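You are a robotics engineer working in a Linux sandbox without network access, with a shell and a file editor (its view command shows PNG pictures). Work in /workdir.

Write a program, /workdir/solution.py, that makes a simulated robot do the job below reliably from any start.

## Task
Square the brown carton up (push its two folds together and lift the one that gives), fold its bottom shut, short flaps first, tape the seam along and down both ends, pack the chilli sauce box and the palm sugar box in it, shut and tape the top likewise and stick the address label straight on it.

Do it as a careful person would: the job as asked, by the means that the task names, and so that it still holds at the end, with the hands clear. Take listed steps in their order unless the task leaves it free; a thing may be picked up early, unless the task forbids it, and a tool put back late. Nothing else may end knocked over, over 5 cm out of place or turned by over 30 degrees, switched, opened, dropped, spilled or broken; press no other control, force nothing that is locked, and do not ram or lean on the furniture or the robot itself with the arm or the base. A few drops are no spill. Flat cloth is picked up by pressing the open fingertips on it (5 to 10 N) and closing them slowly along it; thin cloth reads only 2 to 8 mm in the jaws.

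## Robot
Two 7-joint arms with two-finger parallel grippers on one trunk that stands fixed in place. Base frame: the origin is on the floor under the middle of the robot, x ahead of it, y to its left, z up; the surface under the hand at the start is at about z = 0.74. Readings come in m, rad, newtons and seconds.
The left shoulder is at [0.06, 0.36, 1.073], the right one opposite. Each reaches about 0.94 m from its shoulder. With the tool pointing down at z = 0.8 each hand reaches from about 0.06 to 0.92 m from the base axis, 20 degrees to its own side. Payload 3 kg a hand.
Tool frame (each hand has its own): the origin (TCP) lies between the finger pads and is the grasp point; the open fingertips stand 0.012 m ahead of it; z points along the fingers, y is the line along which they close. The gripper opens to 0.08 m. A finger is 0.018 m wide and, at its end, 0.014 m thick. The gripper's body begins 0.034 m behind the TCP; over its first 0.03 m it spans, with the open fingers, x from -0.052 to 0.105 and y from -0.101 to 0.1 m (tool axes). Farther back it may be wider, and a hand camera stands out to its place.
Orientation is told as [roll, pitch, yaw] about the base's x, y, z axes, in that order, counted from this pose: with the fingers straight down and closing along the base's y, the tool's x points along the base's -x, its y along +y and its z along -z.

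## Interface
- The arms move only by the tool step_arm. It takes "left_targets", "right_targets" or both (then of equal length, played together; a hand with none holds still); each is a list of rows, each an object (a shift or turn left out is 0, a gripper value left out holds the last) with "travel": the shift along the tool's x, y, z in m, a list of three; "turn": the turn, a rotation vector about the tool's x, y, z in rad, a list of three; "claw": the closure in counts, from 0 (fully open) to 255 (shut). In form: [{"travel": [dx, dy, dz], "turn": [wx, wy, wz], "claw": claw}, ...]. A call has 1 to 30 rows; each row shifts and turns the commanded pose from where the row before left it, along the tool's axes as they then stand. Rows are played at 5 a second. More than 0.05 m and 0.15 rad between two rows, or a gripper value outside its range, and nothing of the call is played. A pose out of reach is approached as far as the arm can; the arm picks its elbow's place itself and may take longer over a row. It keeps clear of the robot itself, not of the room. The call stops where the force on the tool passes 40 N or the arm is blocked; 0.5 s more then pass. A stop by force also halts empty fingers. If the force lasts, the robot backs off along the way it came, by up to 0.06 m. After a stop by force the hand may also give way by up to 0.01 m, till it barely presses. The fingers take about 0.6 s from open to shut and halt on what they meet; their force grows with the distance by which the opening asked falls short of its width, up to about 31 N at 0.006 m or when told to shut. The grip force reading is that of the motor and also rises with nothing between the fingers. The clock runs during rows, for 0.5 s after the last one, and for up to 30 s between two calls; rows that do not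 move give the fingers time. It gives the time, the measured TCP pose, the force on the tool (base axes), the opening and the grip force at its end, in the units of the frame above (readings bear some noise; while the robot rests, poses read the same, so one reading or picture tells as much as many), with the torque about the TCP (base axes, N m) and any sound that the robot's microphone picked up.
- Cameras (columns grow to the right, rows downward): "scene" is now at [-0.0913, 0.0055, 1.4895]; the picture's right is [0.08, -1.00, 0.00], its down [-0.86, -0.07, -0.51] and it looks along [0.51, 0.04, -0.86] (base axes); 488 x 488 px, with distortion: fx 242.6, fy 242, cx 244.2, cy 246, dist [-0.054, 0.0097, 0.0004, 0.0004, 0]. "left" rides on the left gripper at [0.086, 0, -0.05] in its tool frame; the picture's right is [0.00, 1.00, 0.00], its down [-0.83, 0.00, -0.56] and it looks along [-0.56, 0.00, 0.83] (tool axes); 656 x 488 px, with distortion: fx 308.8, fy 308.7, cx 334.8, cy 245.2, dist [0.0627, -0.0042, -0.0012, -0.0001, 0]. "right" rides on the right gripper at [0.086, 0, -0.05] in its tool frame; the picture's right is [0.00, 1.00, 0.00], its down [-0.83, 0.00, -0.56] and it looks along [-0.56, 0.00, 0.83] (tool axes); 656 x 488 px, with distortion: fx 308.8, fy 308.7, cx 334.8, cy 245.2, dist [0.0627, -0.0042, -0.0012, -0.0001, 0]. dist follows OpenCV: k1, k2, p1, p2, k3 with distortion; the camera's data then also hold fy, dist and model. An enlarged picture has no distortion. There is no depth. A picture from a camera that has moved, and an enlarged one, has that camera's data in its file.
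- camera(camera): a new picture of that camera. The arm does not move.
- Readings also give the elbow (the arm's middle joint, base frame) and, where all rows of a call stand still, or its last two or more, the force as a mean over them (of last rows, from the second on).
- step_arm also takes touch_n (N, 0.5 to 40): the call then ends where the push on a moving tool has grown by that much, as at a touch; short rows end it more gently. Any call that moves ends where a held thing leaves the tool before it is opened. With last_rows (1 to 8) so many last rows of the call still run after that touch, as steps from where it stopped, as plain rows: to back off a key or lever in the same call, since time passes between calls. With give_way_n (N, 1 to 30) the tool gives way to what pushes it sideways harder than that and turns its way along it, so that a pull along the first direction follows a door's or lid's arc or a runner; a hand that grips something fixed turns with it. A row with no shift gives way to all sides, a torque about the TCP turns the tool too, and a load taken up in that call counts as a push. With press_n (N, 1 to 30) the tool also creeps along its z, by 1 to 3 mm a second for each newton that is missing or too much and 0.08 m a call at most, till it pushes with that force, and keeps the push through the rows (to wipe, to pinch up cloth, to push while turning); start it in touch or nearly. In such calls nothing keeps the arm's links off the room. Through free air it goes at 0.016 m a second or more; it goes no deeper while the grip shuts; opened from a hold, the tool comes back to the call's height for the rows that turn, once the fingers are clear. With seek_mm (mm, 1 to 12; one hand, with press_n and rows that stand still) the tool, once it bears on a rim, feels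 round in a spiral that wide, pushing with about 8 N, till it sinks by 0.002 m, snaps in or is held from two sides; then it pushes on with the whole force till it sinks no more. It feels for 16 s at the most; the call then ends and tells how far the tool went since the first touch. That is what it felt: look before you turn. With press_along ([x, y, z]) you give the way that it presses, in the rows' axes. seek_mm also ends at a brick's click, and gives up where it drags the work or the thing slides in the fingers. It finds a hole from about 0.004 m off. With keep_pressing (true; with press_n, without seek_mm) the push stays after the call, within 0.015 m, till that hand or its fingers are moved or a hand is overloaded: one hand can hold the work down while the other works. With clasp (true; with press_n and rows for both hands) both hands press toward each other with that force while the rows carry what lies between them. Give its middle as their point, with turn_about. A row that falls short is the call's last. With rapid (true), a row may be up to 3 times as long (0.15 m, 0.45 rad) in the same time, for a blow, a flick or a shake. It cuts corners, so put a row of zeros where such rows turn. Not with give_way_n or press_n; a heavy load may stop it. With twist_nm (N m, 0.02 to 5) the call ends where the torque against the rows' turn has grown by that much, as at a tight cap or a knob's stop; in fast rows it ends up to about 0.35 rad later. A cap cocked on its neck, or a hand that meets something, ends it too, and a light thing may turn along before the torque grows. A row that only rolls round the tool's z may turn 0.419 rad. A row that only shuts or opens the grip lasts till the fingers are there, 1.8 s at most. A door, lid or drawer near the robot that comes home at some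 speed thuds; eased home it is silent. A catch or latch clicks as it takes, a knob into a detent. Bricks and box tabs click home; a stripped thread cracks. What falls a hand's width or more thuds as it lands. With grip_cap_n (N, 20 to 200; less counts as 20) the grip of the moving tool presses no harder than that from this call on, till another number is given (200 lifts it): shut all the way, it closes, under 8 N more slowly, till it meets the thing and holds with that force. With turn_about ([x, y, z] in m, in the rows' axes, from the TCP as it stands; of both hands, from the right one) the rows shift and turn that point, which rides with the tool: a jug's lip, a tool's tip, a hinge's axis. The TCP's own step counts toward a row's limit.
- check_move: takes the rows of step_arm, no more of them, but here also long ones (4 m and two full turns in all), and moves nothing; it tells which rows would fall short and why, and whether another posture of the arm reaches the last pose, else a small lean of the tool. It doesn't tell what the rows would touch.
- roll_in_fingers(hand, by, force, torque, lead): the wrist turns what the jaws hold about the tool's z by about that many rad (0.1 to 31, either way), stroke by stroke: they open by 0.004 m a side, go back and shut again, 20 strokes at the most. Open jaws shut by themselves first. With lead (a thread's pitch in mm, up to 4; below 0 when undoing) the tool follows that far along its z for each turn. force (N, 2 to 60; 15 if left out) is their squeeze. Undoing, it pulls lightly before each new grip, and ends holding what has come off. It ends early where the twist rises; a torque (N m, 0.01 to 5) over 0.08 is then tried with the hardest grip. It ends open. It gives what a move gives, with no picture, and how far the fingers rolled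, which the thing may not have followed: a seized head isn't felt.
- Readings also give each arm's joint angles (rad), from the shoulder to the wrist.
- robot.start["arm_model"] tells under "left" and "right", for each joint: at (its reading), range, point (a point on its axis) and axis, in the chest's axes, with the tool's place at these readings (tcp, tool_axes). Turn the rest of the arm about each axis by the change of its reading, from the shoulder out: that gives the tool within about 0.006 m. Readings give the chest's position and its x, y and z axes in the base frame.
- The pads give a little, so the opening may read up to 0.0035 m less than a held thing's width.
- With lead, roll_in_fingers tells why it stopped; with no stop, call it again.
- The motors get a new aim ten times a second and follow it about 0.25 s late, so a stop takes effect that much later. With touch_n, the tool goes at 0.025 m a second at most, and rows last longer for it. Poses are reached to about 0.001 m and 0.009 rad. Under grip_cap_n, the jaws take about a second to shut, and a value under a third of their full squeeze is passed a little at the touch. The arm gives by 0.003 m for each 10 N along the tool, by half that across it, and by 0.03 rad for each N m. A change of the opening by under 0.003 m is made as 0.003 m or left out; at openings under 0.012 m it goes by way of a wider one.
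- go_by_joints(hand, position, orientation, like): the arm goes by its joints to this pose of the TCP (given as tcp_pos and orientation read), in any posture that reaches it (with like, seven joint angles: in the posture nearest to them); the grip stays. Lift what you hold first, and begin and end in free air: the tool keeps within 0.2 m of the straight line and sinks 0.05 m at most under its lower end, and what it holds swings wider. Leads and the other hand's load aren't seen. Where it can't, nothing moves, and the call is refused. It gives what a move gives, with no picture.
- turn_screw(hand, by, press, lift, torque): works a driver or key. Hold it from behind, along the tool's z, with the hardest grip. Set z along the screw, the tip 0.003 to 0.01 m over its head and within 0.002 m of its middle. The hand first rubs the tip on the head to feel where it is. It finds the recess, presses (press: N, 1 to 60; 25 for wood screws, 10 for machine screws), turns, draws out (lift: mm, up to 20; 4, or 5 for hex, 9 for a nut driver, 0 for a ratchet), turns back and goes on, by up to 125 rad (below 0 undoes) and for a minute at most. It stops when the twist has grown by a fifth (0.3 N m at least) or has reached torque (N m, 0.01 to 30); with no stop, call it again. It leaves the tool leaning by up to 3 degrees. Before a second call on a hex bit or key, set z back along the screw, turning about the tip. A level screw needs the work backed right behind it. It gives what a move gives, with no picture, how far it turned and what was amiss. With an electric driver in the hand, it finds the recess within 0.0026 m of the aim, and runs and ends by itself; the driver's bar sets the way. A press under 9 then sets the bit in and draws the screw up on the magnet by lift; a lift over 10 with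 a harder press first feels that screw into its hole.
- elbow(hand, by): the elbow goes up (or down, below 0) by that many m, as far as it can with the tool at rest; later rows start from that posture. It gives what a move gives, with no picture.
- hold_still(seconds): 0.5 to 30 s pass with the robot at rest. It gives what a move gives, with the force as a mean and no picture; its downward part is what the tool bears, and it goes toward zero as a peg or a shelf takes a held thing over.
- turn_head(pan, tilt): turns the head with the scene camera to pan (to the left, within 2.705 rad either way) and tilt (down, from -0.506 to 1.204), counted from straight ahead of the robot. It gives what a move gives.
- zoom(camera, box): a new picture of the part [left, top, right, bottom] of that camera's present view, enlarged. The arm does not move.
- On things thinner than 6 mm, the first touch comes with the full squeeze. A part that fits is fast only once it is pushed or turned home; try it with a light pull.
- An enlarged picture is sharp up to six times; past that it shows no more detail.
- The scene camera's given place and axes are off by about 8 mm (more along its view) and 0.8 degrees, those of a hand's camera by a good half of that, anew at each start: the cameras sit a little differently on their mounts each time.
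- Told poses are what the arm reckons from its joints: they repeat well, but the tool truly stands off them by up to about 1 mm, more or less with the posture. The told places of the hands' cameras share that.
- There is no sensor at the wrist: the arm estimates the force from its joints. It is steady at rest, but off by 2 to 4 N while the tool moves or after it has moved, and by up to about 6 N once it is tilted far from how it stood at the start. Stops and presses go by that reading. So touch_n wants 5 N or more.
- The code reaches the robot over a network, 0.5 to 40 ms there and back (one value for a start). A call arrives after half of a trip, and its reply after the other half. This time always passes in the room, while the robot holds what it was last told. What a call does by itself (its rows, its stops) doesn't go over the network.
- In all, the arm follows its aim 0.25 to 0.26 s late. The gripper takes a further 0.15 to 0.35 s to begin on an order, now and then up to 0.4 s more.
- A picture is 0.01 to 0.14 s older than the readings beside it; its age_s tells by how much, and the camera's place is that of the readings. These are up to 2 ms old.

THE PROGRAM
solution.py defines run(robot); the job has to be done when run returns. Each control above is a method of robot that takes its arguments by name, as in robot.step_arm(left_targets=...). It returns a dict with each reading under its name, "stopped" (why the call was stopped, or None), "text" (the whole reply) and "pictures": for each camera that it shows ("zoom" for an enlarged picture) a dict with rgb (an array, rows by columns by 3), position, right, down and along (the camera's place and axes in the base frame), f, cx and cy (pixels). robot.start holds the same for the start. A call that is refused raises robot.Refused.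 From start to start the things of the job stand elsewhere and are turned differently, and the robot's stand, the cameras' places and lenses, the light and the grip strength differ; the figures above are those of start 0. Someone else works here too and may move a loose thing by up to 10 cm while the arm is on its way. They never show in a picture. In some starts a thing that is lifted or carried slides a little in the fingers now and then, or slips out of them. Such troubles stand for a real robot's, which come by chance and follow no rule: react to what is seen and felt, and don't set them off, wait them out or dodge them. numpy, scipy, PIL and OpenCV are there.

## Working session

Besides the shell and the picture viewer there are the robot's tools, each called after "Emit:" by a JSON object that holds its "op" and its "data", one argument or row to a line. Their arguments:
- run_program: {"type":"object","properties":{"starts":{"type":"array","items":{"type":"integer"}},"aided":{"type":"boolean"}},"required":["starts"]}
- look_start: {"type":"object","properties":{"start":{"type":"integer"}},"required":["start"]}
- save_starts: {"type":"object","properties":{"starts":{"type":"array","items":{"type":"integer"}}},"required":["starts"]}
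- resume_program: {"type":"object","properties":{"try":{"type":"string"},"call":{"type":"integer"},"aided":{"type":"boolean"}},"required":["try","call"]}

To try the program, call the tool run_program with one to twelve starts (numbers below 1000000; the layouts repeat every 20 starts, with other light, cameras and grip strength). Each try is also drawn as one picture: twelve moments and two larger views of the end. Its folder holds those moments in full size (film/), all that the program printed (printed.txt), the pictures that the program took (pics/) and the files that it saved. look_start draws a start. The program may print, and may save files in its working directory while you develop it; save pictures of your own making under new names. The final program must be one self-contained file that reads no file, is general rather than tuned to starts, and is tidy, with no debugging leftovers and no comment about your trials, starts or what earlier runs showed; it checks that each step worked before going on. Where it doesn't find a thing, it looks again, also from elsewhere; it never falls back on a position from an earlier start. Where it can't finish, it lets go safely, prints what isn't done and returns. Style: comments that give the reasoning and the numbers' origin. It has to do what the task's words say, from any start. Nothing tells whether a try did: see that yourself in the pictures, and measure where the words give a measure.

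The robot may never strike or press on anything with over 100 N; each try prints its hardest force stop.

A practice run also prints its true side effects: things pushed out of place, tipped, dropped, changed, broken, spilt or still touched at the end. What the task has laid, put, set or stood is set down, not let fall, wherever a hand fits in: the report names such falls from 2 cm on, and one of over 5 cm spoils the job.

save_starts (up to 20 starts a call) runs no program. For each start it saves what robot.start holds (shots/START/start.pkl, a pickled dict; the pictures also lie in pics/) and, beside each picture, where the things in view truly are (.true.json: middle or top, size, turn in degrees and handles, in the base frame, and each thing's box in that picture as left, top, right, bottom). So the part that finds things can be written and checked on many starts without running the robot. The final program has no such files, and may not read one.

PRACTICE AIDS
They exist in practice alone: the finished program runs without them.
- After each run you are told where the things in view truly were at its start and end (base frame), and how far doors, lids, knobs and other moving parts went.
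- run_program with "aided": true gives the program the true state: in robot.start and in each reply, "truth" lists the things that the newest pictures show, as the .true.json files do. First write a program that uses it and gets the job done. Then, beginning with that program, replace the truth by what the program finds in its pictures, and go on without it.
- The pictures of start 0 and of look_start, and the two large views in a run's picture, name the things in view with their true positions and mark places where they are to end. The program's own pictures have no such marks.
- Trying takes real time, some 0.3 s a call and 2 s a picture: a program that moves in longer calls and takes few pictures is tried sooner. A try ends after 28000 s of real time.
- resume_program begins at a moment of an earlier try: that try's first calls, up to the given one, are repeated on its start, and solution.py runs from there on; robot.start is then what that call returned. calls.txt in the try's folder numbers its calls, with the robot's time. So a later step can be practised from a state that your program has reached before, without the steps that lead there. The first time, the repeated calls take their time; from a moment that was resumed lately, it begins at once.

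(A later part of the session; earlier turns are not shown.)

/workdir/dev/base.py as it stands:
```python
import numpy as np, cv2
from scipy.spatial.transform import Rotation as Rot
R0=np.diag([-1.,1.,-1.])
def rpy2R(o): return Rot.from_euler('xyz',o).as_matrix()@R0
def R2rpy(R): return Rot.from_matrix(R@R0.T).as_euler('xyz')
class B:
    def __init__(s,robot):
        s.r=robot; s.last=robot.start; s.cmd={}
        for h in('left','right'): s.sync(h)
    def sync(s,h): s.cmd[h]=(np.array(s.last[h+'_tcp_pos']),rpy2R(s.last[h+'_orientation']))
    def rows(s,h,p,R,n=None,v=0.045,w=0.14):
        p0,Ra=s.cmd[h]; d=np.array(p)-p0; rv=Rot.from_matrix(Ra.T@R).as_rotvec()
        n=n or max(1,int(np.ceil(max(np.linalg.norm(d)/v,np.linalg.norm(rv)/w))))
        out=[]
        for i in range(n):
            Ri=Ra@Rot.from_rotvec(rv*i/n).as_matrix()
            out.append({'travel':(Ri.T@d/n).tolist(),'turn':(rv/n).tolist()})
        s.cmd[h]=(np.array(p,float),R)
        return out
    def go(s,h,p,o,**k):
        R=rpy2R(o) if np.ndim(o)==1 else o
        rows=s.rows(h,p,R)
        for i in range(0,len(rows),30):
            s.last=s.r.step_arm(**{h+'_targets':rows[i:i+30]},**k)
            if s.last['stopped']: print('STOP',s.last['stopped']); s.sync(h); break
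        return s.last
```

Emit:
{"op": "run_program", "data": {
  "starts": [4],
  "aided": true
}}

```text
start 4: the program ran to its end; ended at 11 s after 11 calls; force stops 0; side effects: none; picture: runs/002_start4/film.png
truly, at the start (base frame, m): brown carton middle [0.605, -0.145, 0.742], turned -90.0 degrees; chilli sauce box middle [0.504, 0.037, 0.775], turned -7.0 degrees; brown carton inside top [0.56, -0.145, 0.828], turned -90.0 degrees; palm sugar box middle [0.49, 0.192, 0.765], turned -154.0 degrees; address label middle [0.725, 0.105, 0.815], turned -90.0 degrees; brown carton back bottom flap middle [0.511, -0.315, 0.752], turned to 0.0 degrees (shut 90.0, open 0.0); brown carton back wall middle [0.605, -0.315, 0.752], turned to 178.0 degrees (shut 90.0, open 0.0); brown carton front bottom flap middle [0.511, -0.145, 0.742], turned to 0.0 degrees (shut 90.0, open 0.0); brown carton left bottom flap middle [0.515, -0.11, 0.749], turned to 0.0 degrees (shut 90.0, open 0.0); brown carton left wall middle [0.605, -0.11, 0.749], turned to 2.0 degrees (shut 90.0, open 0.0); brown carton back top flap middle [0.699, -0.315, 0.752], turned to 0.0 degrees (shut 90.0, open 0.0); brown carton front top flap middle [0.699, -0.145, 0.742], turned to 0.0 degrees (shut 90.0, open 0.0); brown carton left top flap middle [0.695, -0.11, 0.749], turned to 0.0 degrees (shut 90.0, open 0.0); label feeder middle [0.751, 0.105, 0.777], turned -90.0 degrees; red tape gun middle [0.624, -0.571, 0.769], turned 10.0 degrees
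truly, at the end (base frame, m): brown carton middle [0.605, -0.145, 0.742], turned -90.0 degrees; chilli sauce box middle [0.504, 0.037, 0.775], turned -7.0 degrees; brown carton inside top [0.56, -0.145, 0.828], turned -90.0 degrees; palm sugar box middle [0.49, 0.192, 0.765], turned -154.0 degrees; address label middle [0.725, 0.105, 0.815], turned -90.0 degrees; label feeder middle [0.751, 0.105, 0.777], turned -90.0 degrees; red tape gun middle [0.624, -0.571, 0.769], turned 10.0 degrees; brown carton left top flap middle [0.695, -0.11, 0.749], turned to 0.0 degrees (shut 90.0, open 0.0); brown carton left wall middle [0.605, -0.11, 0.749], turned to 2.0 degrees (shut 90.0, open 0.0); brown carton right wall middle [0.605, -0.35, 0.745], turned to 2.0 degrees (shut 90.0, open 0.0); brown carton front top flap middle [0.699, -0.145, 0.742], turned to 0.0 degrees (shut 90.0, open 0.0); brown carton right top flap middle [0.695, -0.35, 0.745], turned to -0.0 degrees (shut 90.0, open 0.0); brown carton left bottom flap middle [0.515, -0.11, 0.749], turned to 0.0 degrees (shut 90.0, open 0.0); brown carton right bottom flap middle [0.515, -0.35, 0.745], turned to -0.0 degrees (shut 90.0, open 0.0); brown carton back wall middle [0.605, -0.315, 0.752], turned to 178.0 degrees (shut 90.0, open 0.0); brown carton back top flap middle [0.699, -0.315, 0.752], turned to 0.0 degrees (shut 90.0, open 0.0)
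truly, parts that move: brown carton back bottom flap turns from 90 (shut) to 0 (open) degrees: 0 at the start, 0 to 0 on the way, 0 at the end; brown carton back wall turns from 90 (shut) to 0 (open) degrees: 178 at the start, 178 to 178 on the way, 178 at the end; brown carton front bottom flap turns from 90 (shut) to 0 (open) degrees: 0 at the start, 0 to 0 on the way, 0 at the end; brown carton left bottom flap turns from 90 (shut) to 0 (open) degrees: 0 at the start, 0 to 0 on the way, 0 at the end; brown carton left wall turns from 90 (shut) to 0 (open) degrees: 2 at the start, 2 to 2 on the way, 2 at the end; brown carton back top flap turns from 90 (shut) to 0 (open) degrees: 0 at the start, 0 to 0 on the way, 0 at the end; brown carton front top flap turns from 90 (shut) to 0 (open) degrees: 0 at the start, 0 to 0 on the way, 0 at the end; brown carton left top flap turns from 90 (shut) to 0 (open) degrees: 0 at the start, 0 to 0 on the way, 0 at the end
xis': [0.0, 1.0, -0.03], 'pivot': [0.652, -0.11, 0.749], 'now': 0.0, 'shut_open': [90.0, 0.0]}, {'name': 'label feeder', 'centre': [0.751, 0.105, 0.777], 'size': [0.12, 0.118, 0.075], 'yaw': -90.0, 'tilt': 0, 'foot_top_z': [0.74, 0.815]}, {'name': 'red tape gun', 'centre': [0.624, -0.571, 0.769], 'size': [0.307, 0.125, 0.058], 'yaw': 10.0, 'tilt': 0, 'foot_top_z': [0.74, 0.798], 'handles': [[0.535, -0.604, 0.769]]}]
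t: 1.9
left_tcp_pos: [0.4491, 0.4504, 1.1002]
left_orientation: [-0.002, 0.0, -0.004]
left_contact_force: [0.1, -0.1, 0.9]
left_ft_torque: [0.02, -0.09, 0.13]
left_width: 0.08
left_finger_force: 0.0
left_joint angles: [0.044, -0.494, -0.244, 2.475, -0.124, 1.15, -0.127]
left_elbow: [-0.0179, 0.3829, 1.389]
right_tcp_pos: [0.5427, -0.2561, 1.0622]
right_orientation: [0.0, 0.002, 0.0]
right_contact_force: [1.0, 0.0, 0.5]
right_ft_torque: [0.0, 0.1, -0.05]
right_width: 0.08
right_finger_force: 0.1
right_joint angles: [0.108, -0.15, 0.101, 2.264, 0.017, 1.026, 0.199]
right_elbow: [0.0928, -0.348, 1.3978]
left joints allow a turn about the tool's z of: [4.363, -3.316]
chest position: [0.0001, -0.0003, 1.073]
chest axes: [[1.0, 0.0001, -0.0001], [-0.0001, 1.0, 0.0002], [0.0001, -0.0002, 1.0]]
head pan, tilt: [0.077, 0.925] dict_keys(['stopped', 'text', 't', 'left_tcp_pos', 'left_orientation', 'left_contact_force', 'left_ft_torque', 'left_width', 'left_finger_force', 'left_joint angles', 'left_elbow', 'right_tcp_pos', 'right_orientation', 'right_contact_force', 'right_ft_torque', 'right_width', 'right_finger_force', 'right_joint angles', 'right_elbow', "left joints allow a turn about the tool's z of", 'chest position', 'chest axes', 'head pan, tilt', 'truth', 'pictures'])
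t: 5.2
left_tcp_pos: [0.4491, 0.4499, 1.0997]
left_orientation: [0.002, 0.0, -0.004]
left_contact_force: [0.3, 0.8, 1.1]
left_ft_torque: [-0.13, -0.09, 0.18]
left_width: 0.08
left_finger_force: 0.0
left_joint angles: [0.042, -0.494, -0.241, 2.477, -0.126, 1.148, -0.122]
left_elbow: [-0.0179, 0.3829, 1.389]
right_tcp_pos: [0.4496, -0.5995, 1.1003]
right_orientation: [0.0, 0.0, 0.0]
right_contact_force: [0.8, 1.0, 0.7]
right_ft_torque: [-0.11, 0.11, -0.07]
right_width: 0.08
right_finger_force: 0.1
right_joint angles: [-0.187, -0.312, -0.337, 2.311, -0.112, 1.129, -0.459]
right_elbow: [0.0329, -0.383, 1.3978]
chest position: [0.0, -0.0001, 1.073]
chest axes: [[1.0, 0.0, 0.0], [0.0, 1.0, 0.0], [0.0, 0.0, 1.0]]
head pan, tilt: [-0.099, 0.702]
3.44 times; it has an f, cx and cy of its own
```

```bash
cd /workdir; ls -R runs/002_start4 | head -50; cat runs/002_start4/calls.txt
```

```text
runs/002_start4:
calls.txt
film
film.png
pics
printed.txt
solution.py

runs/002_start4/film:
00_0s.png
01_0s.png
02_5s.png
03_5s.png
04_5s.png
05_5s.png
06_5s.png
07_11s.png
08_11s.png
09_11s.png
10_11s.png
11_11s.png

runs/002_start4/pics:
000_left.json
000_left.png
000_right.json
000_right.png
000_scene.json
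000_scene.png
005_scene.json
005_scene.png
006_zoom.json
006_zoom.png
007_zoom.json
007_zoom.png
008_zoom.json
008_zoom.png
010_right.json
010_right.png
013_left.json
013_left.png
1 1.9 s step_arm
2 4.1 s step_arm
3 5.2 s turn_head
4 5.2 s camera
5 5.3 s zoom
6 5.3 s zoom
7 5.3 s zoom
8 7.6 s step_arm
9 7.6 s camera
10 10.9 s step_arm
11 10.9 s camera
```

View /workdir/runs/002_start4/film.png

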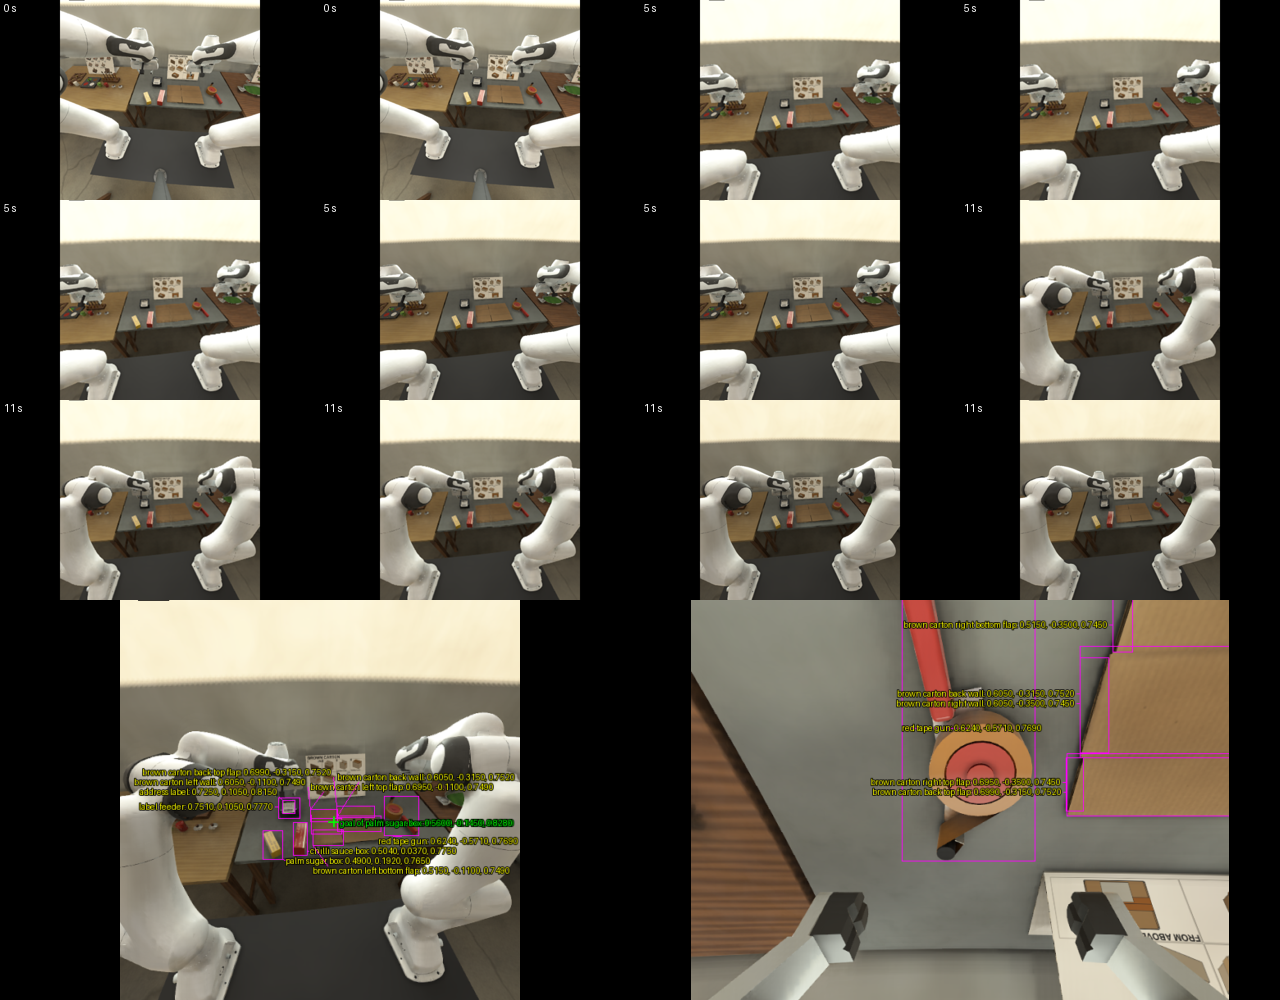

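```bash
cd /workdir; cat > dev/mont.py <<'E'
import sys
from PIL import Image, ImageDraw
def mont(files,out='/tmp/m.png',cols=3,w=520):
    ims=[Image.open(f).convert('RGB') for f in files]
    ims=[i.resize((w,int(i.height*w/i.width)),Image.LANCZOS) for i in ims]
    h=max(i.height for i in ims); rows=(len(ims)+cols-1)//cols
    W=Image.new('RGB',(w*min(cols,len(ims)),h*rows))
    for k,i in enumerate(ims):
        ImageDraw.Draw(i).text((3,3),files[k].split('/')[-1],fill=(255,0,255))
        W.paste(i,((k%cols)*w,(k//cols)*h))
    W.save(out)
if __name__=='__main__':
    mont(sys.argv[3:],cols=int(sys.argv[1]),w=int(sys.argv[2]))
E
cd runs/002_start4/pics; python3 ../../../dev/mont.py 2 700 006_zoom.png 007_zoom.png 010_right.png 013_left.png
```

```text
(no output)
```

View /tmp/m.png

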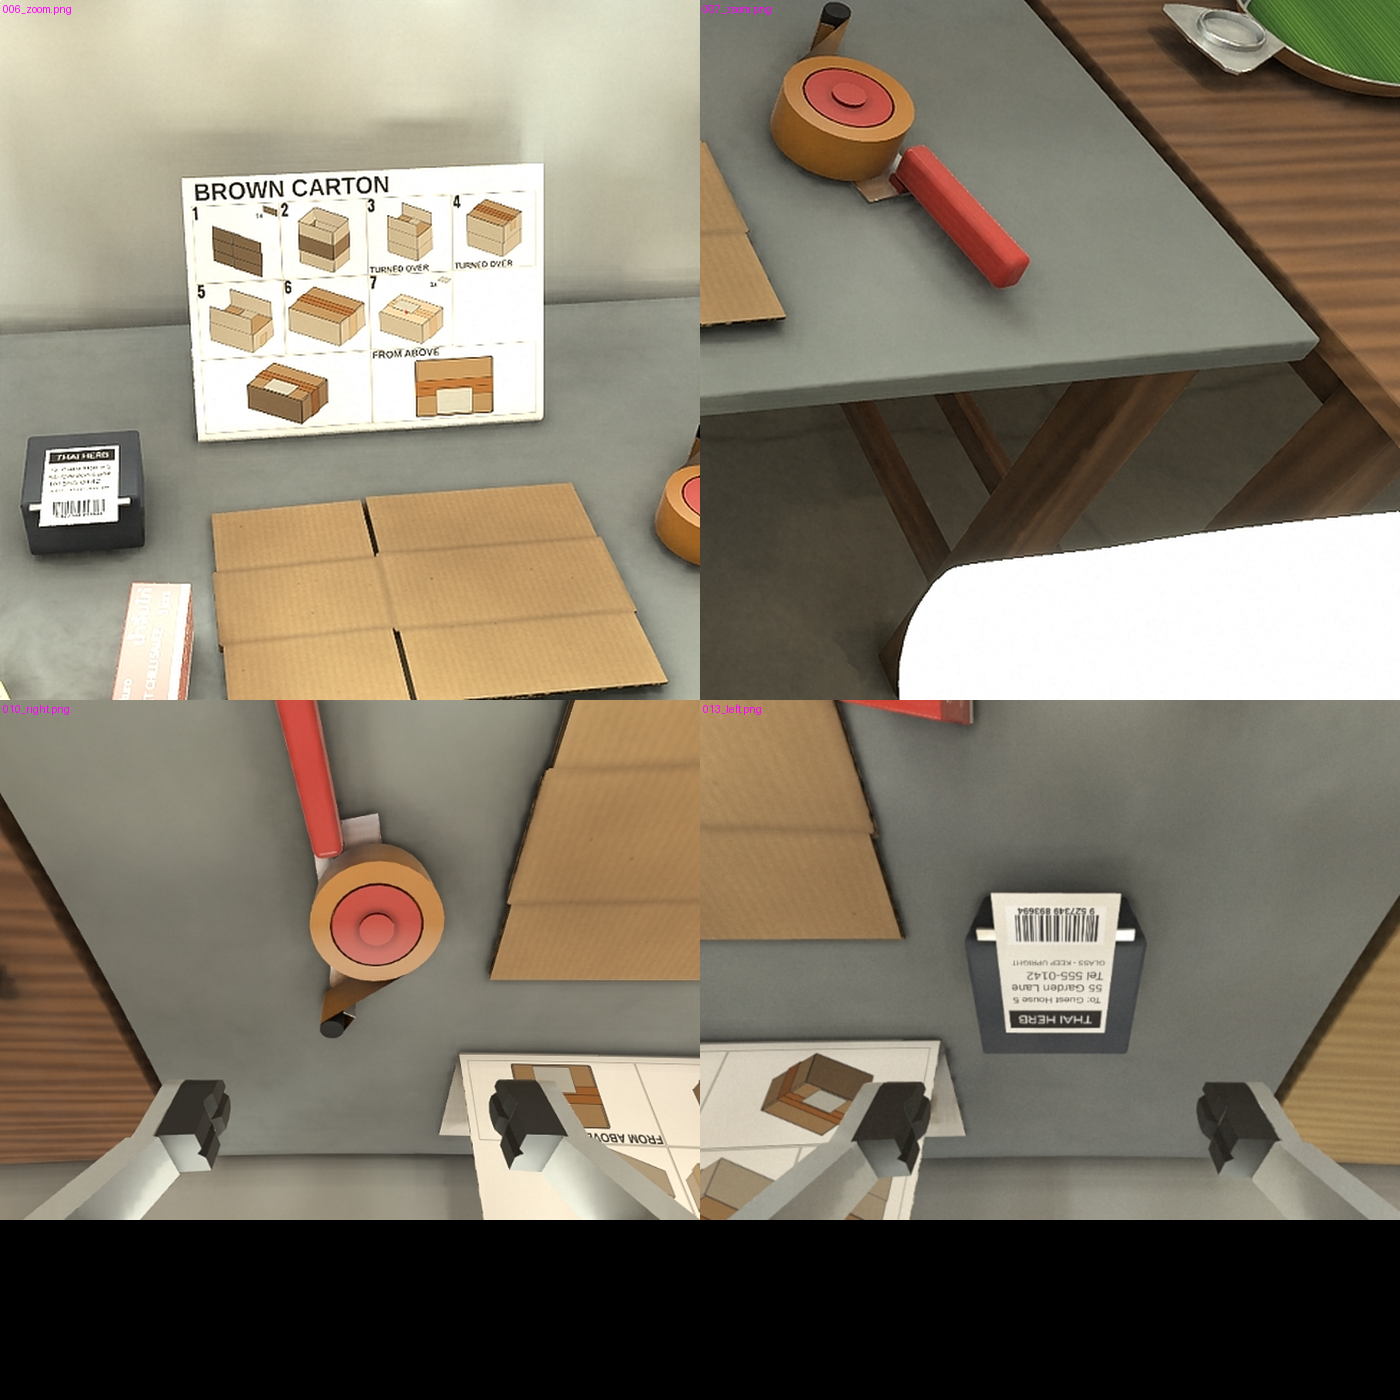

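```bash
cd /workdir; cat >> dev/base.py <<'E'
CAM_P=np.array([0.086,0,-0.05]); CAM_A=np.array([-0.56,0,0.83])/np.hypot(.56,.83); CAM_D=np.array([-0.83,0,-0.56])/np.hypot(.56,.83)
def look_pose(target,direction,dist,right):
    a=np.array(direction,float);a/=np.linalg.norm(a)
    r=np.array(right,float); r-=a*(r@a); r/=np.linalg.norm(r)
    d=np.cross(a,r)
    R=np.c_[r,d,a]@np.c_[[0,1,0],CAM_D,CAM_A].T
    return np.array(target)-a*dist-R@CAM_P,R
def project(pic,P):
    d=np.atleast_2d(P)-pic['position']
    x,y,z=d@pic['right'],d@pic['down'],d@pic['along']
    x=x/z;y=y/z
    k=pic.get('dist') or [0]*5
    r2=x*x+y*y; f=1+k[0]*r2+k[1]*r2*r2+k[4]*r2**3
    xd=x*f+2*k[2]*x*y+k[3]*(r2+2*x*x); yd=y*f+k[2]*(r2+2*y*y)+2*k[3]*x*y
    return np.c_[pic['f']*xd+pic['cx'],pic.get('fy',pic['f'])*yd+pic['cy']]
def zoom_at(robot,cam,P,half):
    pic=robot.camera(camera=cam)['pictures'][cam]
    u,v=project(pic,P)[0]
    return robot.zoom(camera=cam,box=[int(u-half),int(v-half),int(u+half),int(v+half)])['pictures']['zoom']
E
cat > /tmp/m.py <<'E'
def run(robot):
    b=B(robot)
    r=b.go('left',[0.45,0.45,1.1],[0,0,0])
    b.go('right',[0.45,-0.6,1.1],[0,0,0])
    r=robot.turn_head(pan=-0.1,tilt=0.7)
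    robot.zoom(camera='scene',box=[224,196,266,238])
    robot.zoom(camera='scene',box=[260,194,302,236])
    robot.zoom(camera='scene',box=[228,222,298,262])
    yaw=np.radians(10); G=np.array([0.624,-0.571,0.769]); u=np.array([np.cos(yaw),np.sin(yaw),0]); v=np.array([-u[1],u[0],0])
    T=G+0.125*u-0.03*v
    def shot(h,T,d,dist,right,half=None):
        p,R=look_pose(T,d,dist,right); print(p,R2rpy(R))
        p0,R0_=b.cmd[h]
        b.go(h,[p0[0],p0[1],1.0],R0_)
        b.go(h,[p[0],p[1],1.0],R)
        r=b.go(h,p,R); print(r[h+'_tcp_pos'],r[h+'_orientation'])
        if half: zoom_at(robot,h,T,half)
        else: robot.camera(camera=h)
    shot('right',G,[0,0,-1],0.3,v)
    shot('right',T,[0,0,-1],0.2,v,90)
    shot('right',T,v*1.0+[0,0,-0.7],0.22,-u,90)
    shot('right',T,-v*1.0+[0,0,-0.7],0.25,u,90)
    shot('right',G,-v*1.0+[0,0,-0.7],0.3,u)
    b.go('right',[0.45,-0.6,1.1],[0,0,0])
    F=np.array([0.70,0.105,0.8])
    shot('left',F,[0.2,-1,-0.5],0.25,[1,0,0],120)
    shot('left',F,[1,0,-0.6],0.25,[0,1,0],120)
E
cat dev/base.py /tmp/m.py > solution.py
```

```text
(no output)
```

Emit:
{"op": "run_program", "data": {
  "starts": [4],
  "aided": true
}}

```text
start 4: the program crashed; ended at 14 s after 14 calls; force stops 0; side effects: none; picture: runs/003_start4/film.png
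truly, at the start (base frame, m): brown carton middle [0.605, -0.145, 0.742], turned -90.0 degrees; chilli sauce box middle [0.504, 0.037, 0.775], turned -7.0 degrees; brown carton inside top [0.56, -0.145, 0.828], turned -90.0 degrees; palm sugar box middle [0.49, 0.192, 0.765], turned -154.0 degrees; address label middle [0.725, 0.105, 0.815], turned -90.0 degrees; brown carton back bottom flap middle [0.511, -0.315, 0.752], turned to 0.0 degrees (shut 90.0, open 0.0); brown carton back wall middle [0.605, -0.315, 0.752], turned to 178.0 degrees (shut 90.0, open 0.0); brown carton front bottom flap middle [0.511, -0.145, 0.742], turned to 0.0 degrees (shut 90.0, open 0.0); brown carton left bottom flap middle [0.515, -0.11, 0.749], turned to 0.0 degrees (shut 90.0, open 0.0); brown carton left wall middle [0.605, -0.11, 0.749], turned to 2.0 degrees (shut 90.0, open 0.0); brown carton back top flap middle [0.699, -0.315, 0.752], turned to 0.0 degrees (shut 90.0, open 0.0); brown carton front top flap middle [0.699, -0.145, 0.742], turned to 0.0 degrees (shut 90.0, open 0.0); brown carton left top flap middle [0.695, -0.11, 0.749], turned to 0.0 degrees (shut 90.0, open 0.0); label feeder middle [0.751, 0.105, 0.777], turned -90.0 degrees; red tape gun middle [0.624, -0.571, 0.769], turned 10.0 degrees
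truly, at the end (base frame, m): brown carton middle [0.605, -0.145, 0.742], turned -90.0 degrees; chilli sauce box middle [0.504, 0.037, 0.775], turned -7.0 degrees; brown carton inside top [0.56, -0.145, 0.828], turned -90.0 degrees; palm sugar box middle [0.49, 0.192, 0.765], turned -154.0 degrees; address label middle [0.725, 0.105, 0.815], turned -90.0 degrees; red tape gun middle [0.624, -0.571, 0.769], turned 10.0 degrees; brown carton right top flap middle [0.695, -0.35, 0.745], turned to -0.0 degrees (shut 90.0, open 0.0); brown carton right wall middle [0.605, -0.35, 0.745], turned to 2.0 degrees (shut 90.0, open 0.0); brown carton back top flap middle [0.699, -0.315, 0.752], turned to 0.0 degrees (shut 90.0, open 0.0); brown carton back wall middle [0.605, -0.315, 0.752], turned to 178.0 degrees (shut 90.0, open 0.0); brown carton right bottom flap middle [0.515, -0.35, 0.745], turned to -0.0 degrees (shut 90.0, open 0.0); brown carton back bottom flap middle [0.511, -0.315, 0.752], turned to 0.0 degrees (shut 90.0, open 0.0); leaflet middle [0.964, -0.23, 0.873], turned -90.0 degrees; jar lid middle [0.665, 0.57, 0.755], turned -90.0 degrees; brown carton front top flap middle [0.699, -0.145, 0.742], turned to 0.0 degrees (shut 90.0, open 0.0)
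truly, parts that move: brown carton back bottom flap turns from 90 (shut) to 0 (open) degrees: 0 at the start, 0 to 0 on the way, 0 at the end; brown carton back wall turns from 90 (shut) to 0 (open) degrees: 178 at the start, 178 to 178 on the way, 178 at the end; brown carton front bottom flap turns from 90 (shut) to 0 (open) degrees: 0 at the start, 0 to 0 on the way, 0 at the end; brown carton left bottom flap turns from 90 (shut) to 0 (open) degrees: 0 at the start, 0 to 0 on the way, 0 at the end; brown carton left wall turns from 90 (shut) to 0 (open) degrees: 2 at the start, 2 to 2 on the way, 2 at the end; brown carton back top flap turns from 90 (shut) to 0 (open) degrees: 0 at the start, 0 to 0 on the way, 0 at the end; brown carton front top flap turns from 90 (shut) to 0 (open) degrees: 0 at the start, 0 to 0 on the way, 0 at the end; brown carton left top flap turns from 90 (shut) to 0 (open) degrees: 0 at the start, 0 to 0 on the way, 0 at the end
[ 0.66666766 -0.56347654  0.97945187] [0.         0.59354271 0.17453293]
[0.6668, -0.5631, 0.9799] [0.0, 0.591, 0.169]
[ 0.79497807 -0.57131475  0.87945187] [0.         0.59354271 0.17453293]
[0.7044, -0.5654, 0.8795] [0.0, 0.593, 0.169]
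Traceback (most recent call last):
  File "solution.py", line 65, in run
    shot('right',T,[0,0,-1],0.2,v,90)
    ~~~~^^^^^^^^^^^^^^^^^^^^^^^^^^^^^
  File "solution.py", line 62, in shot
    if half: zoom_at(robot,h,T,half)
             ~~~~~~~^^^^^^^^^^^^^^^^
  File "solution.py", line 44, in zoom_at
    u,v=project(pic,P)[0]
        ~~~~~~~^^^^^^^
  File "solution.py", line 38, in project
    k=pic.get('dist') or [0]*5
      ^^^^^^^^^^^^^^^^^^^^^^^^
ValueError: The truth value of an array with more than one element is ambiguous. Use a.any() or a.all()
```

```bash
cd /workdir; sed -i "s/k=pic.get('dist') or \[0\]\*5/k=pic['dist'] if 'dist' in pic else [0]*5/" dev/base.py
sed -i "s/shot('right',T,\[0,0,-1\],0.2,v,90)/shot('right',T,[0,0,-1],0.22,-v,80)/" /tmp/m.py
cat dev/base.py /tmp/m.py > solution.py; cd runs/003_start4/pics; ls; python3 ../../../dev/mont.py 2 700 *zoom.png 
```

```text
000_left.json
000_left.png
000_right.json
000_right.png
000_scene.json
000_scene.png
005_zoom.json
005_zoom.png
006_zoom.json
006_zoom.png
007_zoom.json
007_zoom.png
011_right.json
011_right.png
016_right.json
016_right.png
```

Emit:
{"op": "run_program", "data": {
  "starts": [4]
}}

```text
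start 4: the program ran to its end; ended at 51 s after 40 calls; force stops 0; side effects: none; picture: runs/004_start4/film.png
truly, at the start (base frame, m): brown carton middle [0.605, -0.145, 0.742], turned -90.0 degrees; chilli sauce box middle [0.504, 0.037, 0.775], turned -7.0 degrees; brown carton inside top [0.56, -0.145, 0.828], turned -90.0 degrees; palm sugar box middle [0.49, 0.192, 0.765], turned -154.0 degrees; address label middle [0.725, 0.105, 0.815], turned -90.0 degrees; brown carton back bottom flap middle [0.511, -0.315, 0.752], turned to 0.0 degrees (shut 90.0, open 0.0); brown carton back wall middle [0.605, -0.315, 0.752], turned to 178.0 degrees (shut 90.0, open 0.0); brown carton front bottom flap middle [0.511, -0.145, 0.742], turned to 0.0 degrees (shut 90.0, open 0.0); brown carton left bottom flap middle [0.515, -0.11, 0.749], turned to 0.0 degrees (shut 90.0, open 0.0); brown carton left wall middle [0.605, -0.11, 0.749], turned to 2.0 degrees (shut 90.0, open 0.0); brown carton back top flap middle [0.699, -0.315, 0.752], turned to 0.0 degrees (shut 90.0, open 0.0); brown carton front top flap middle [0.699, -0.145, 0.742], turned to 0.0 degrees (shut 90.0, open 0.0); brown carton left top flap middle [0.695, -0.11, 0.749], turned to 0.0 degrees (shut 90.0, open 0.0); label feeder middle [0.751, 0.105, 0.777], turned -90.0 degrees; red tape gun middle [0.624, -0.571, 0.769], turned 10.0 degrees
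truly, at the end (base frame, m): brown carton middle [0.605, -0.145, 0.742], turned -90.0 degrees; chilli sauce box middle [0.504, 0.037, 0.775], turned -7.0 degrees; brown carton inside top [0.56, -0.145, 0.828], turned -90.0 degrees; palm sugar box middle [0.49, 0.192, 0.765], turned -154.0 degrees; address label middle [0.725, 0.105, 0.815], turned -90.0 degrees; label feeder middle [0.751, 0.105, 0.777], turned -90.0 degrees; brown carton left wall middle [0.605, -0.11, 0.749], turned to 2.0 degrees (shut 90.0, open 0.0); brown carton left bottom flap middle [0.515, -0.11, 0.749], turned to 0.0 degrees (shut 90.0, open 0.0); brown carton left top flap middle [0.695, -0.11, 0.749], turned to 0.0 degrees (shut 90.0, open 0.0); brown carton front bottom flap middle [0.511, -0.145, 0.742], turned to 0.0 degrees (shut 90.0, open 0.0); brown carton front top flap middle [0.699, -0.145, 0.742], turned to 0.0 degrees (shut 90.0, open 0.0); red tape gun middle [0.624, -0.571, 0.769], turned 10.0 degrees; brown carton right bottom flap middle [0.515, -0.35, 0.745], turned to -0.0 degrees (shut 90.0, open 0.0)
truly, parts that move: brown carton back bottom flap turns from 90 (shut) to 0 (open) degrees: 0 at the start, 0 to 0 on the way, 0 at the end; brown carton back wall turns from 90 (shut) to 0 (open) degrees: 178 at the start, 178 to 178 on the way, 178 at the end; brown carton front bottom flap turns from 90 (shut) to 0 (open) degrees: 0 at the start, 0 to 0 on the way, 0 at the end; brown carton left bottom flap turns from 90 (shut) to 0 (open) degrees: 0 at the start, 0 to 0 on the way, 0 at the end; brown carton left wall turns from 90 (shut) to 0 (open) degrees: 2 at the start, 2 to 2 on the way, 2 at the end; brown carton back top flap turns from 90 (shut) to 0 (open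) degrees: 0 at the start, 0 to 0 on the way, 0 at the end; brown carton front top flap turns from 90 (shut) to 0 (open) degrees: 0 at the start, 0 to 0 on the way, 0 at the end; brown carton left top flap turns from 90 (shut) to 0 (open) degrees: 0 at the start, 0 to 0 on the way, 0 at the end
[ 0.66666766 -0.56347654  0.97945187] [0.         0.59354271 0.17453293]
[0.6668, -0.5631, 0.9799] [0.0, 0.591, 0.169]
[ 0.70964276 -0.58636167  0.89945187] [ 0.          0.59354271 -2.96705973]
[0.7096, -0.5856, 0.8996] [0.002, 0.597, -2.965]
[ 0.76655383 -0.65961665  0.87930317] [-1.11022302e-16 -3.66527649e-01  1.74532925e+00]
[0.7696, -0.6594, 0.8796] [-0.06, -0.3, 1.875]
[ 0.73379925 -0.4738562   0.89650704] [-1.11022302e-16 -3.66527649e-01 -1.39626340e+00]
[0.7156, -0.4773, 0.8857] [0.061, -0.424, -1.312]
[ 0.59837593 -0.42567869  0.92518016] [-1.11022302e-16 -3.66527649e-01 -1.39626340e+00]
[0.5737, -0.4431, 0.9027] [0.059, -0.426, -1.314]
[0.671746   0.22689407 0.90938684] [ 0.09077073 -0.51809917 -1.4571868 ]
[0.6715, 0.2272, 0.9093] [0.092, -0.52, -1.456]
[0.58470464 0.105      0.91970344] [ 0.         -0.43683411  0.        ]
[0.5847, 0.105, 0.9204] [0.002, -0.438, 0.0]
```

View /tmp/m.png

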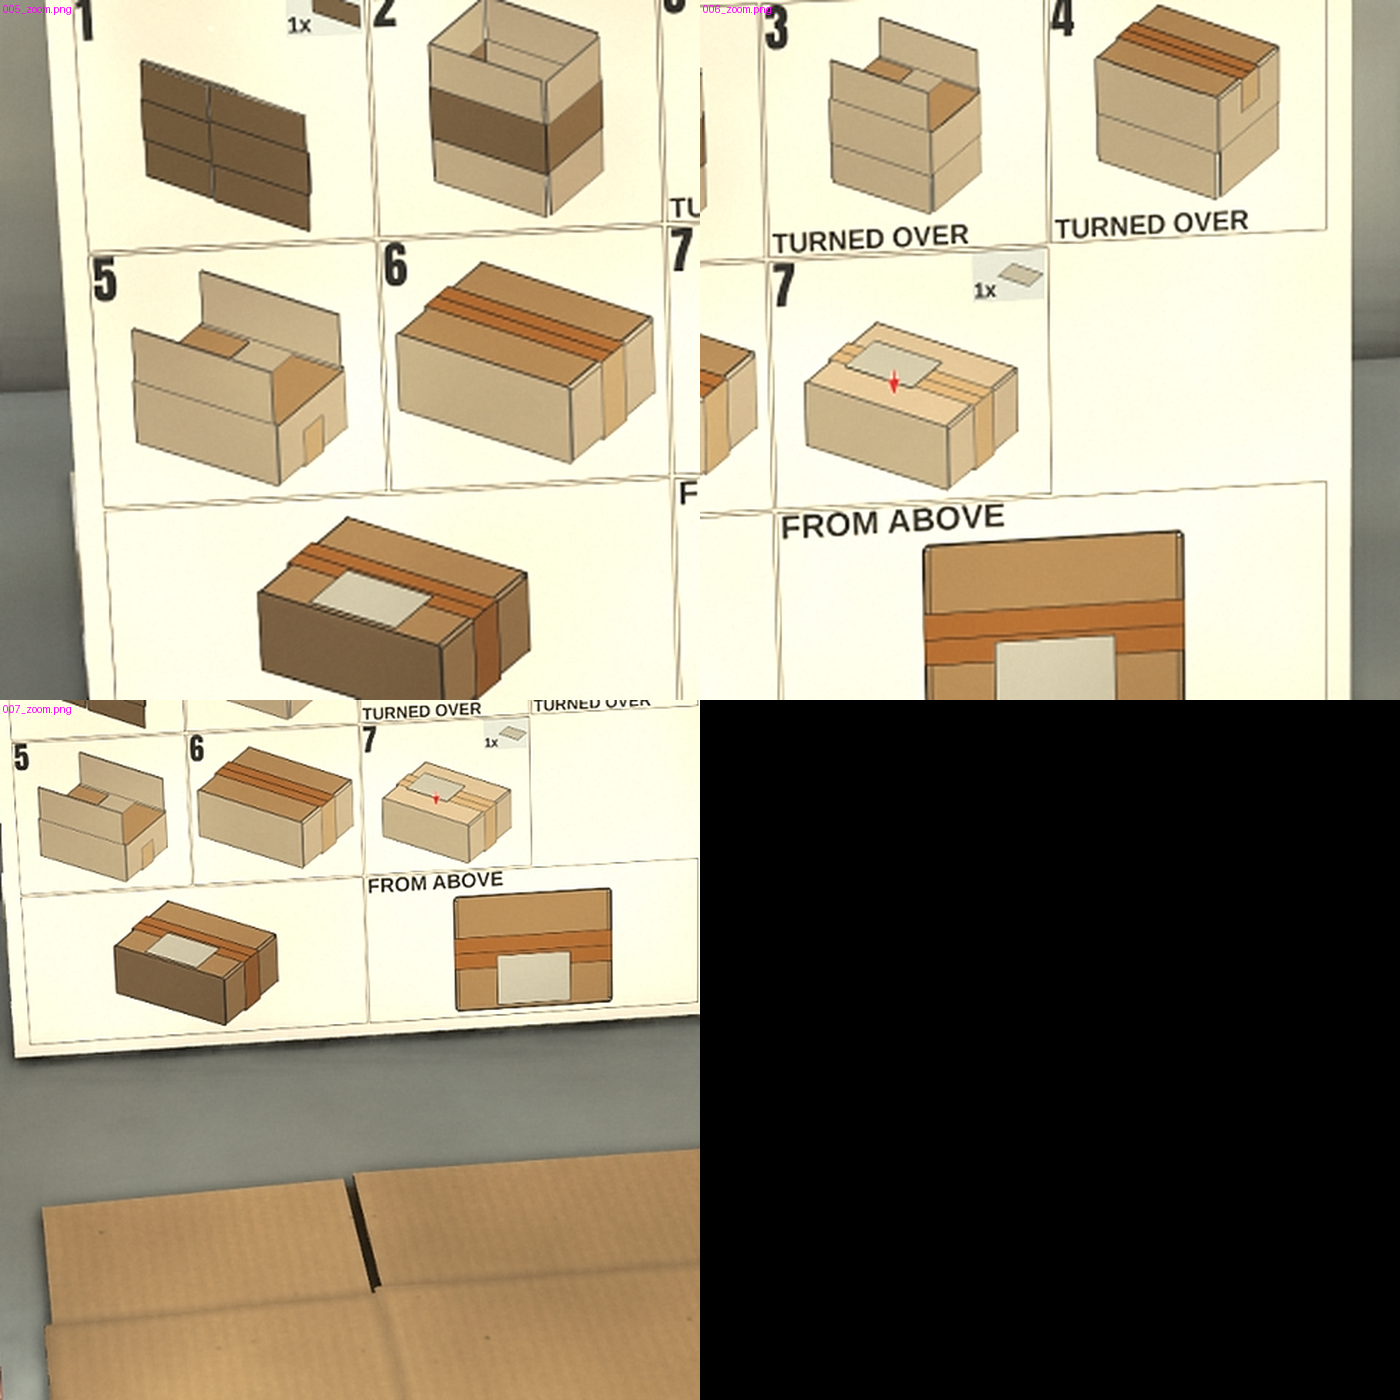

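```bash
cd /workdir; cd runs/004_start4/pics; ls *.png; F=($(ls *zoom.png)); R=($(ls *right.png)); python3 ../../../dev/mont.py 3 540 ${R[1]} ${F[3]} ${F[4]} ${F[5]} ${F[6]} ${F[7]}
```

```text
000_left.png
000_right.png
000_scene.png
005_zoom.png
006_zoom.png
007_zoom.png
011_right.png
017_right.png
018_zoom.png
023_right.png
024_zoom.png
029_right.png
030_zoom.png
034_right.png
040_left.png
041_zoom.png
046_left.png
047_zoom.png
```

View /tmp/m.png

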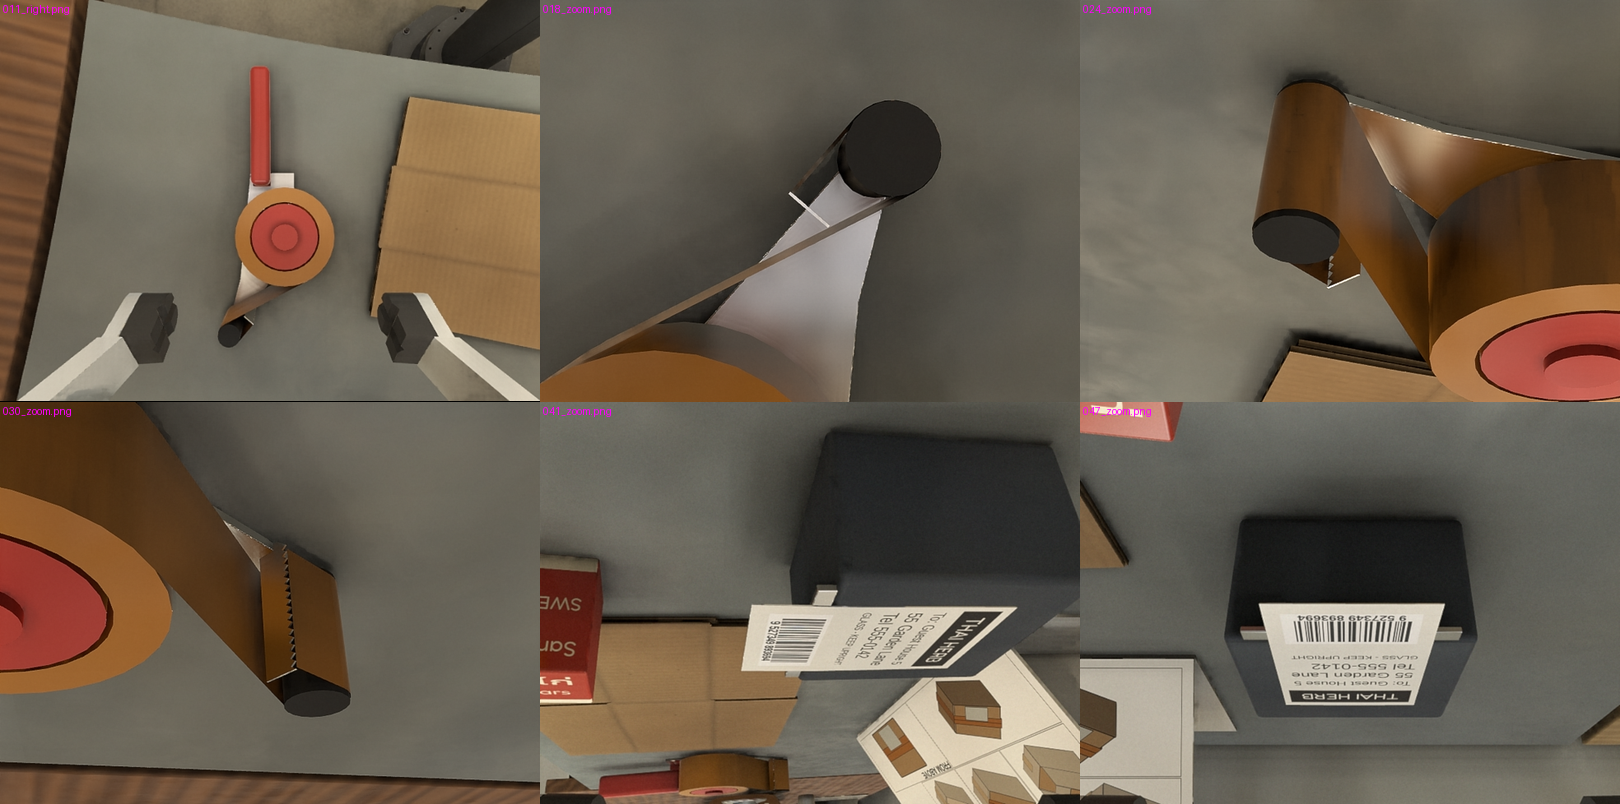

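```bash
cd /workdir; cat > dev/vis.py <<'E'
import numpy as np, cv2, json, sys
from PIL import Image
sys.path.insert(0,'/workdir/dev')
from base import project
def load(f):
    p=json.load(open(f.replace('.png','.json')))
    p={k:(np.array(v,float) if isinstance(v,list) else v) for k,v in p.items()}
    p['rgb']=np.array(Image.open(f).convert('RGB')); return p
def rect(pic,O,U,V,ur,vr,res=0.0005,grid=0.01):
    """image: columns = u, rows = -v"""
    us=np.arange(ur[0],ur[1],res); vs=np.arange(vr[1],vr[0],-res)
    uu,vv=np.meshgrid(us,vs)
    P=np.array(O)+uu.reshape(-1,1)*np.array(U)+vv.reshape(-1,1)*np.array(V)
    px=project(pic,P).astype(np.float32).reshape(*uu.shape,2)
    im=cv2.remap(pic['rgb'],px[...,0],px[...,1],cv2.INTER_CUBIC)
    if grid:
        ov=im.copy()
        for g in np.arange(np.ceil(ur[0]/grid)*grid,ur[1],grid):
            c=int(round((g-ur[0])/res)); cv2.line(ov,(c,0),(c,im.shape[0]),(0,255,255),1)
        for g in np.arange(np.ceil(vr[0]/grid)*grid,vr[1],grid):
            c=int(round((vr[1]-g)/res)); cv2.line(ov,(0,c),(im.shape[1],c),(0,255,255),1)
        im=cv2.addWeighted(im,.75,ov,.25,0)
        for g in np.arange(np.ceil(ur[0]/grid)*grid,ur[1],grid):
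            c=int(round((g-ur[0])/res)); cv2.putText(im,'%d'%round(g*1000),(c-10,12),0,.35,(255,255,0))
        for g in np.arange(np.ceil(vr[0]/grid)*grid,vr[1],grid):
            c=int(round((vr[1]-g)/res)); cv2.putText(im,'%d'%round(g*1000),(0,c+4),0,.35,(255,255,0))
    return im
def ray(pic,uv):
    K=np.array([[pic['f'],0,pic['cx']],[0,pic.get('fy',pic['f']),pic['cy']],[0,0,1]])
    x,y=cv2.undistortPoints(np.array([[uv]],float),K,np.array(pic['dist'] if 'dist' in pic else [0.]*5))[0,0]
    d=pic['right']*x+pic['down']*y+pic['along']; return d/np.linalg.norm(d)
def onz(pic,uv,z):
    d=ray(pic,uv); return pic['position']+d*(z-pic['position'][2])/d[2]
def tri(*obs):
    A=np.zeros((3,3));b=np.zeros(3)
    for pic,uv in obs:
        d=ray(pic,uv);M=np.eye(3)-np.outer(d,d);A+=M;b+=M@pic['position']
    return np.linalg.solve(A,b)
def save(ims,out='/tmp/m.png',axis=0):
    if axis==0:
        w=max(i.shape[1] for i in ims); ims=[np.pad(i,((0,4),(0,w-i.shape[1]),(0,0))) for i in ims]
    else:
        h=max(i.shape[0] for i in ims); ims=[np.pad(i,((0,h-i.shape[0]),(0,4),(0,0))) for i in ims]
    Image.fromarray(np.concatenate(ims,axis)).save(out)
E
cat > /tmp/a.py <<'E'
import sys; sys.path.insert(0,'/workdir/dev')
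from vis import *
D='/workdir/runs/004_start4/pics/'
yaw=np.radians(10); G=np.array([0.624,-0.571,0.0]); u=np.array([np.cos(yaw),np.sin(yaw),0]); v=np.array([-u[1],u[0],0]);Z=np.array([0,0,1.])
p=load(D+'011_right.png'); q=load(D+'018_zoom.png'); s=load(D+'034_right.png')
save([rect(p,G+Z*.795,u,v,(-.17,.17),(-.075,.075),.0003),rect(p,G+Z*.743,u,v,(-.17,.17),(-.075,.075),.0003),np.concatenate([rect(q,G+Z*.795,u,v,(.08,.17),(-.075,0),.0002,.005),rect(s,G+v*(-.007),u,Z,(-.17,0.03),(.72,.8325),.0003)],1)])
E
python3 /tmp/a.py
```

```text
Traceback (most recent call last):
  File "/tmp/a.py", line 6, in <module>
    save([rect(p,G+Z*.795,u,v,(-.17,.17),(-.075,.075),.0003),rect(p,G+Z*.743,u,v,(-.17,.17),(-.075,.075),.0003),np.concatenate([rect(q,G+Z*.795,u,v,(.08,.17),(-.075,0),.0002,.005),rect(s,G+v*(-.007),u,Z,(-.17,0.03),(.72,.8325),.0003)],1)])
                                                                                                                ~~~~~~~~~~~~~~^^^^^^^^^^^^^^^^^^^^^^^^^^^^^^^^^^^^^^^^^^^^^^^^^^^^^^^^^^^^^^^^^^^^^^^^^^^^^^^^^^^^^^^^^^^^^^^^^^^^^^^^^^^^^^^
ValueError: all the input array dimensions except for the concatenation axis must match exactly, but along dimension 0, the array at index 0 has size 375 and the array at index 1 has size 376
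```

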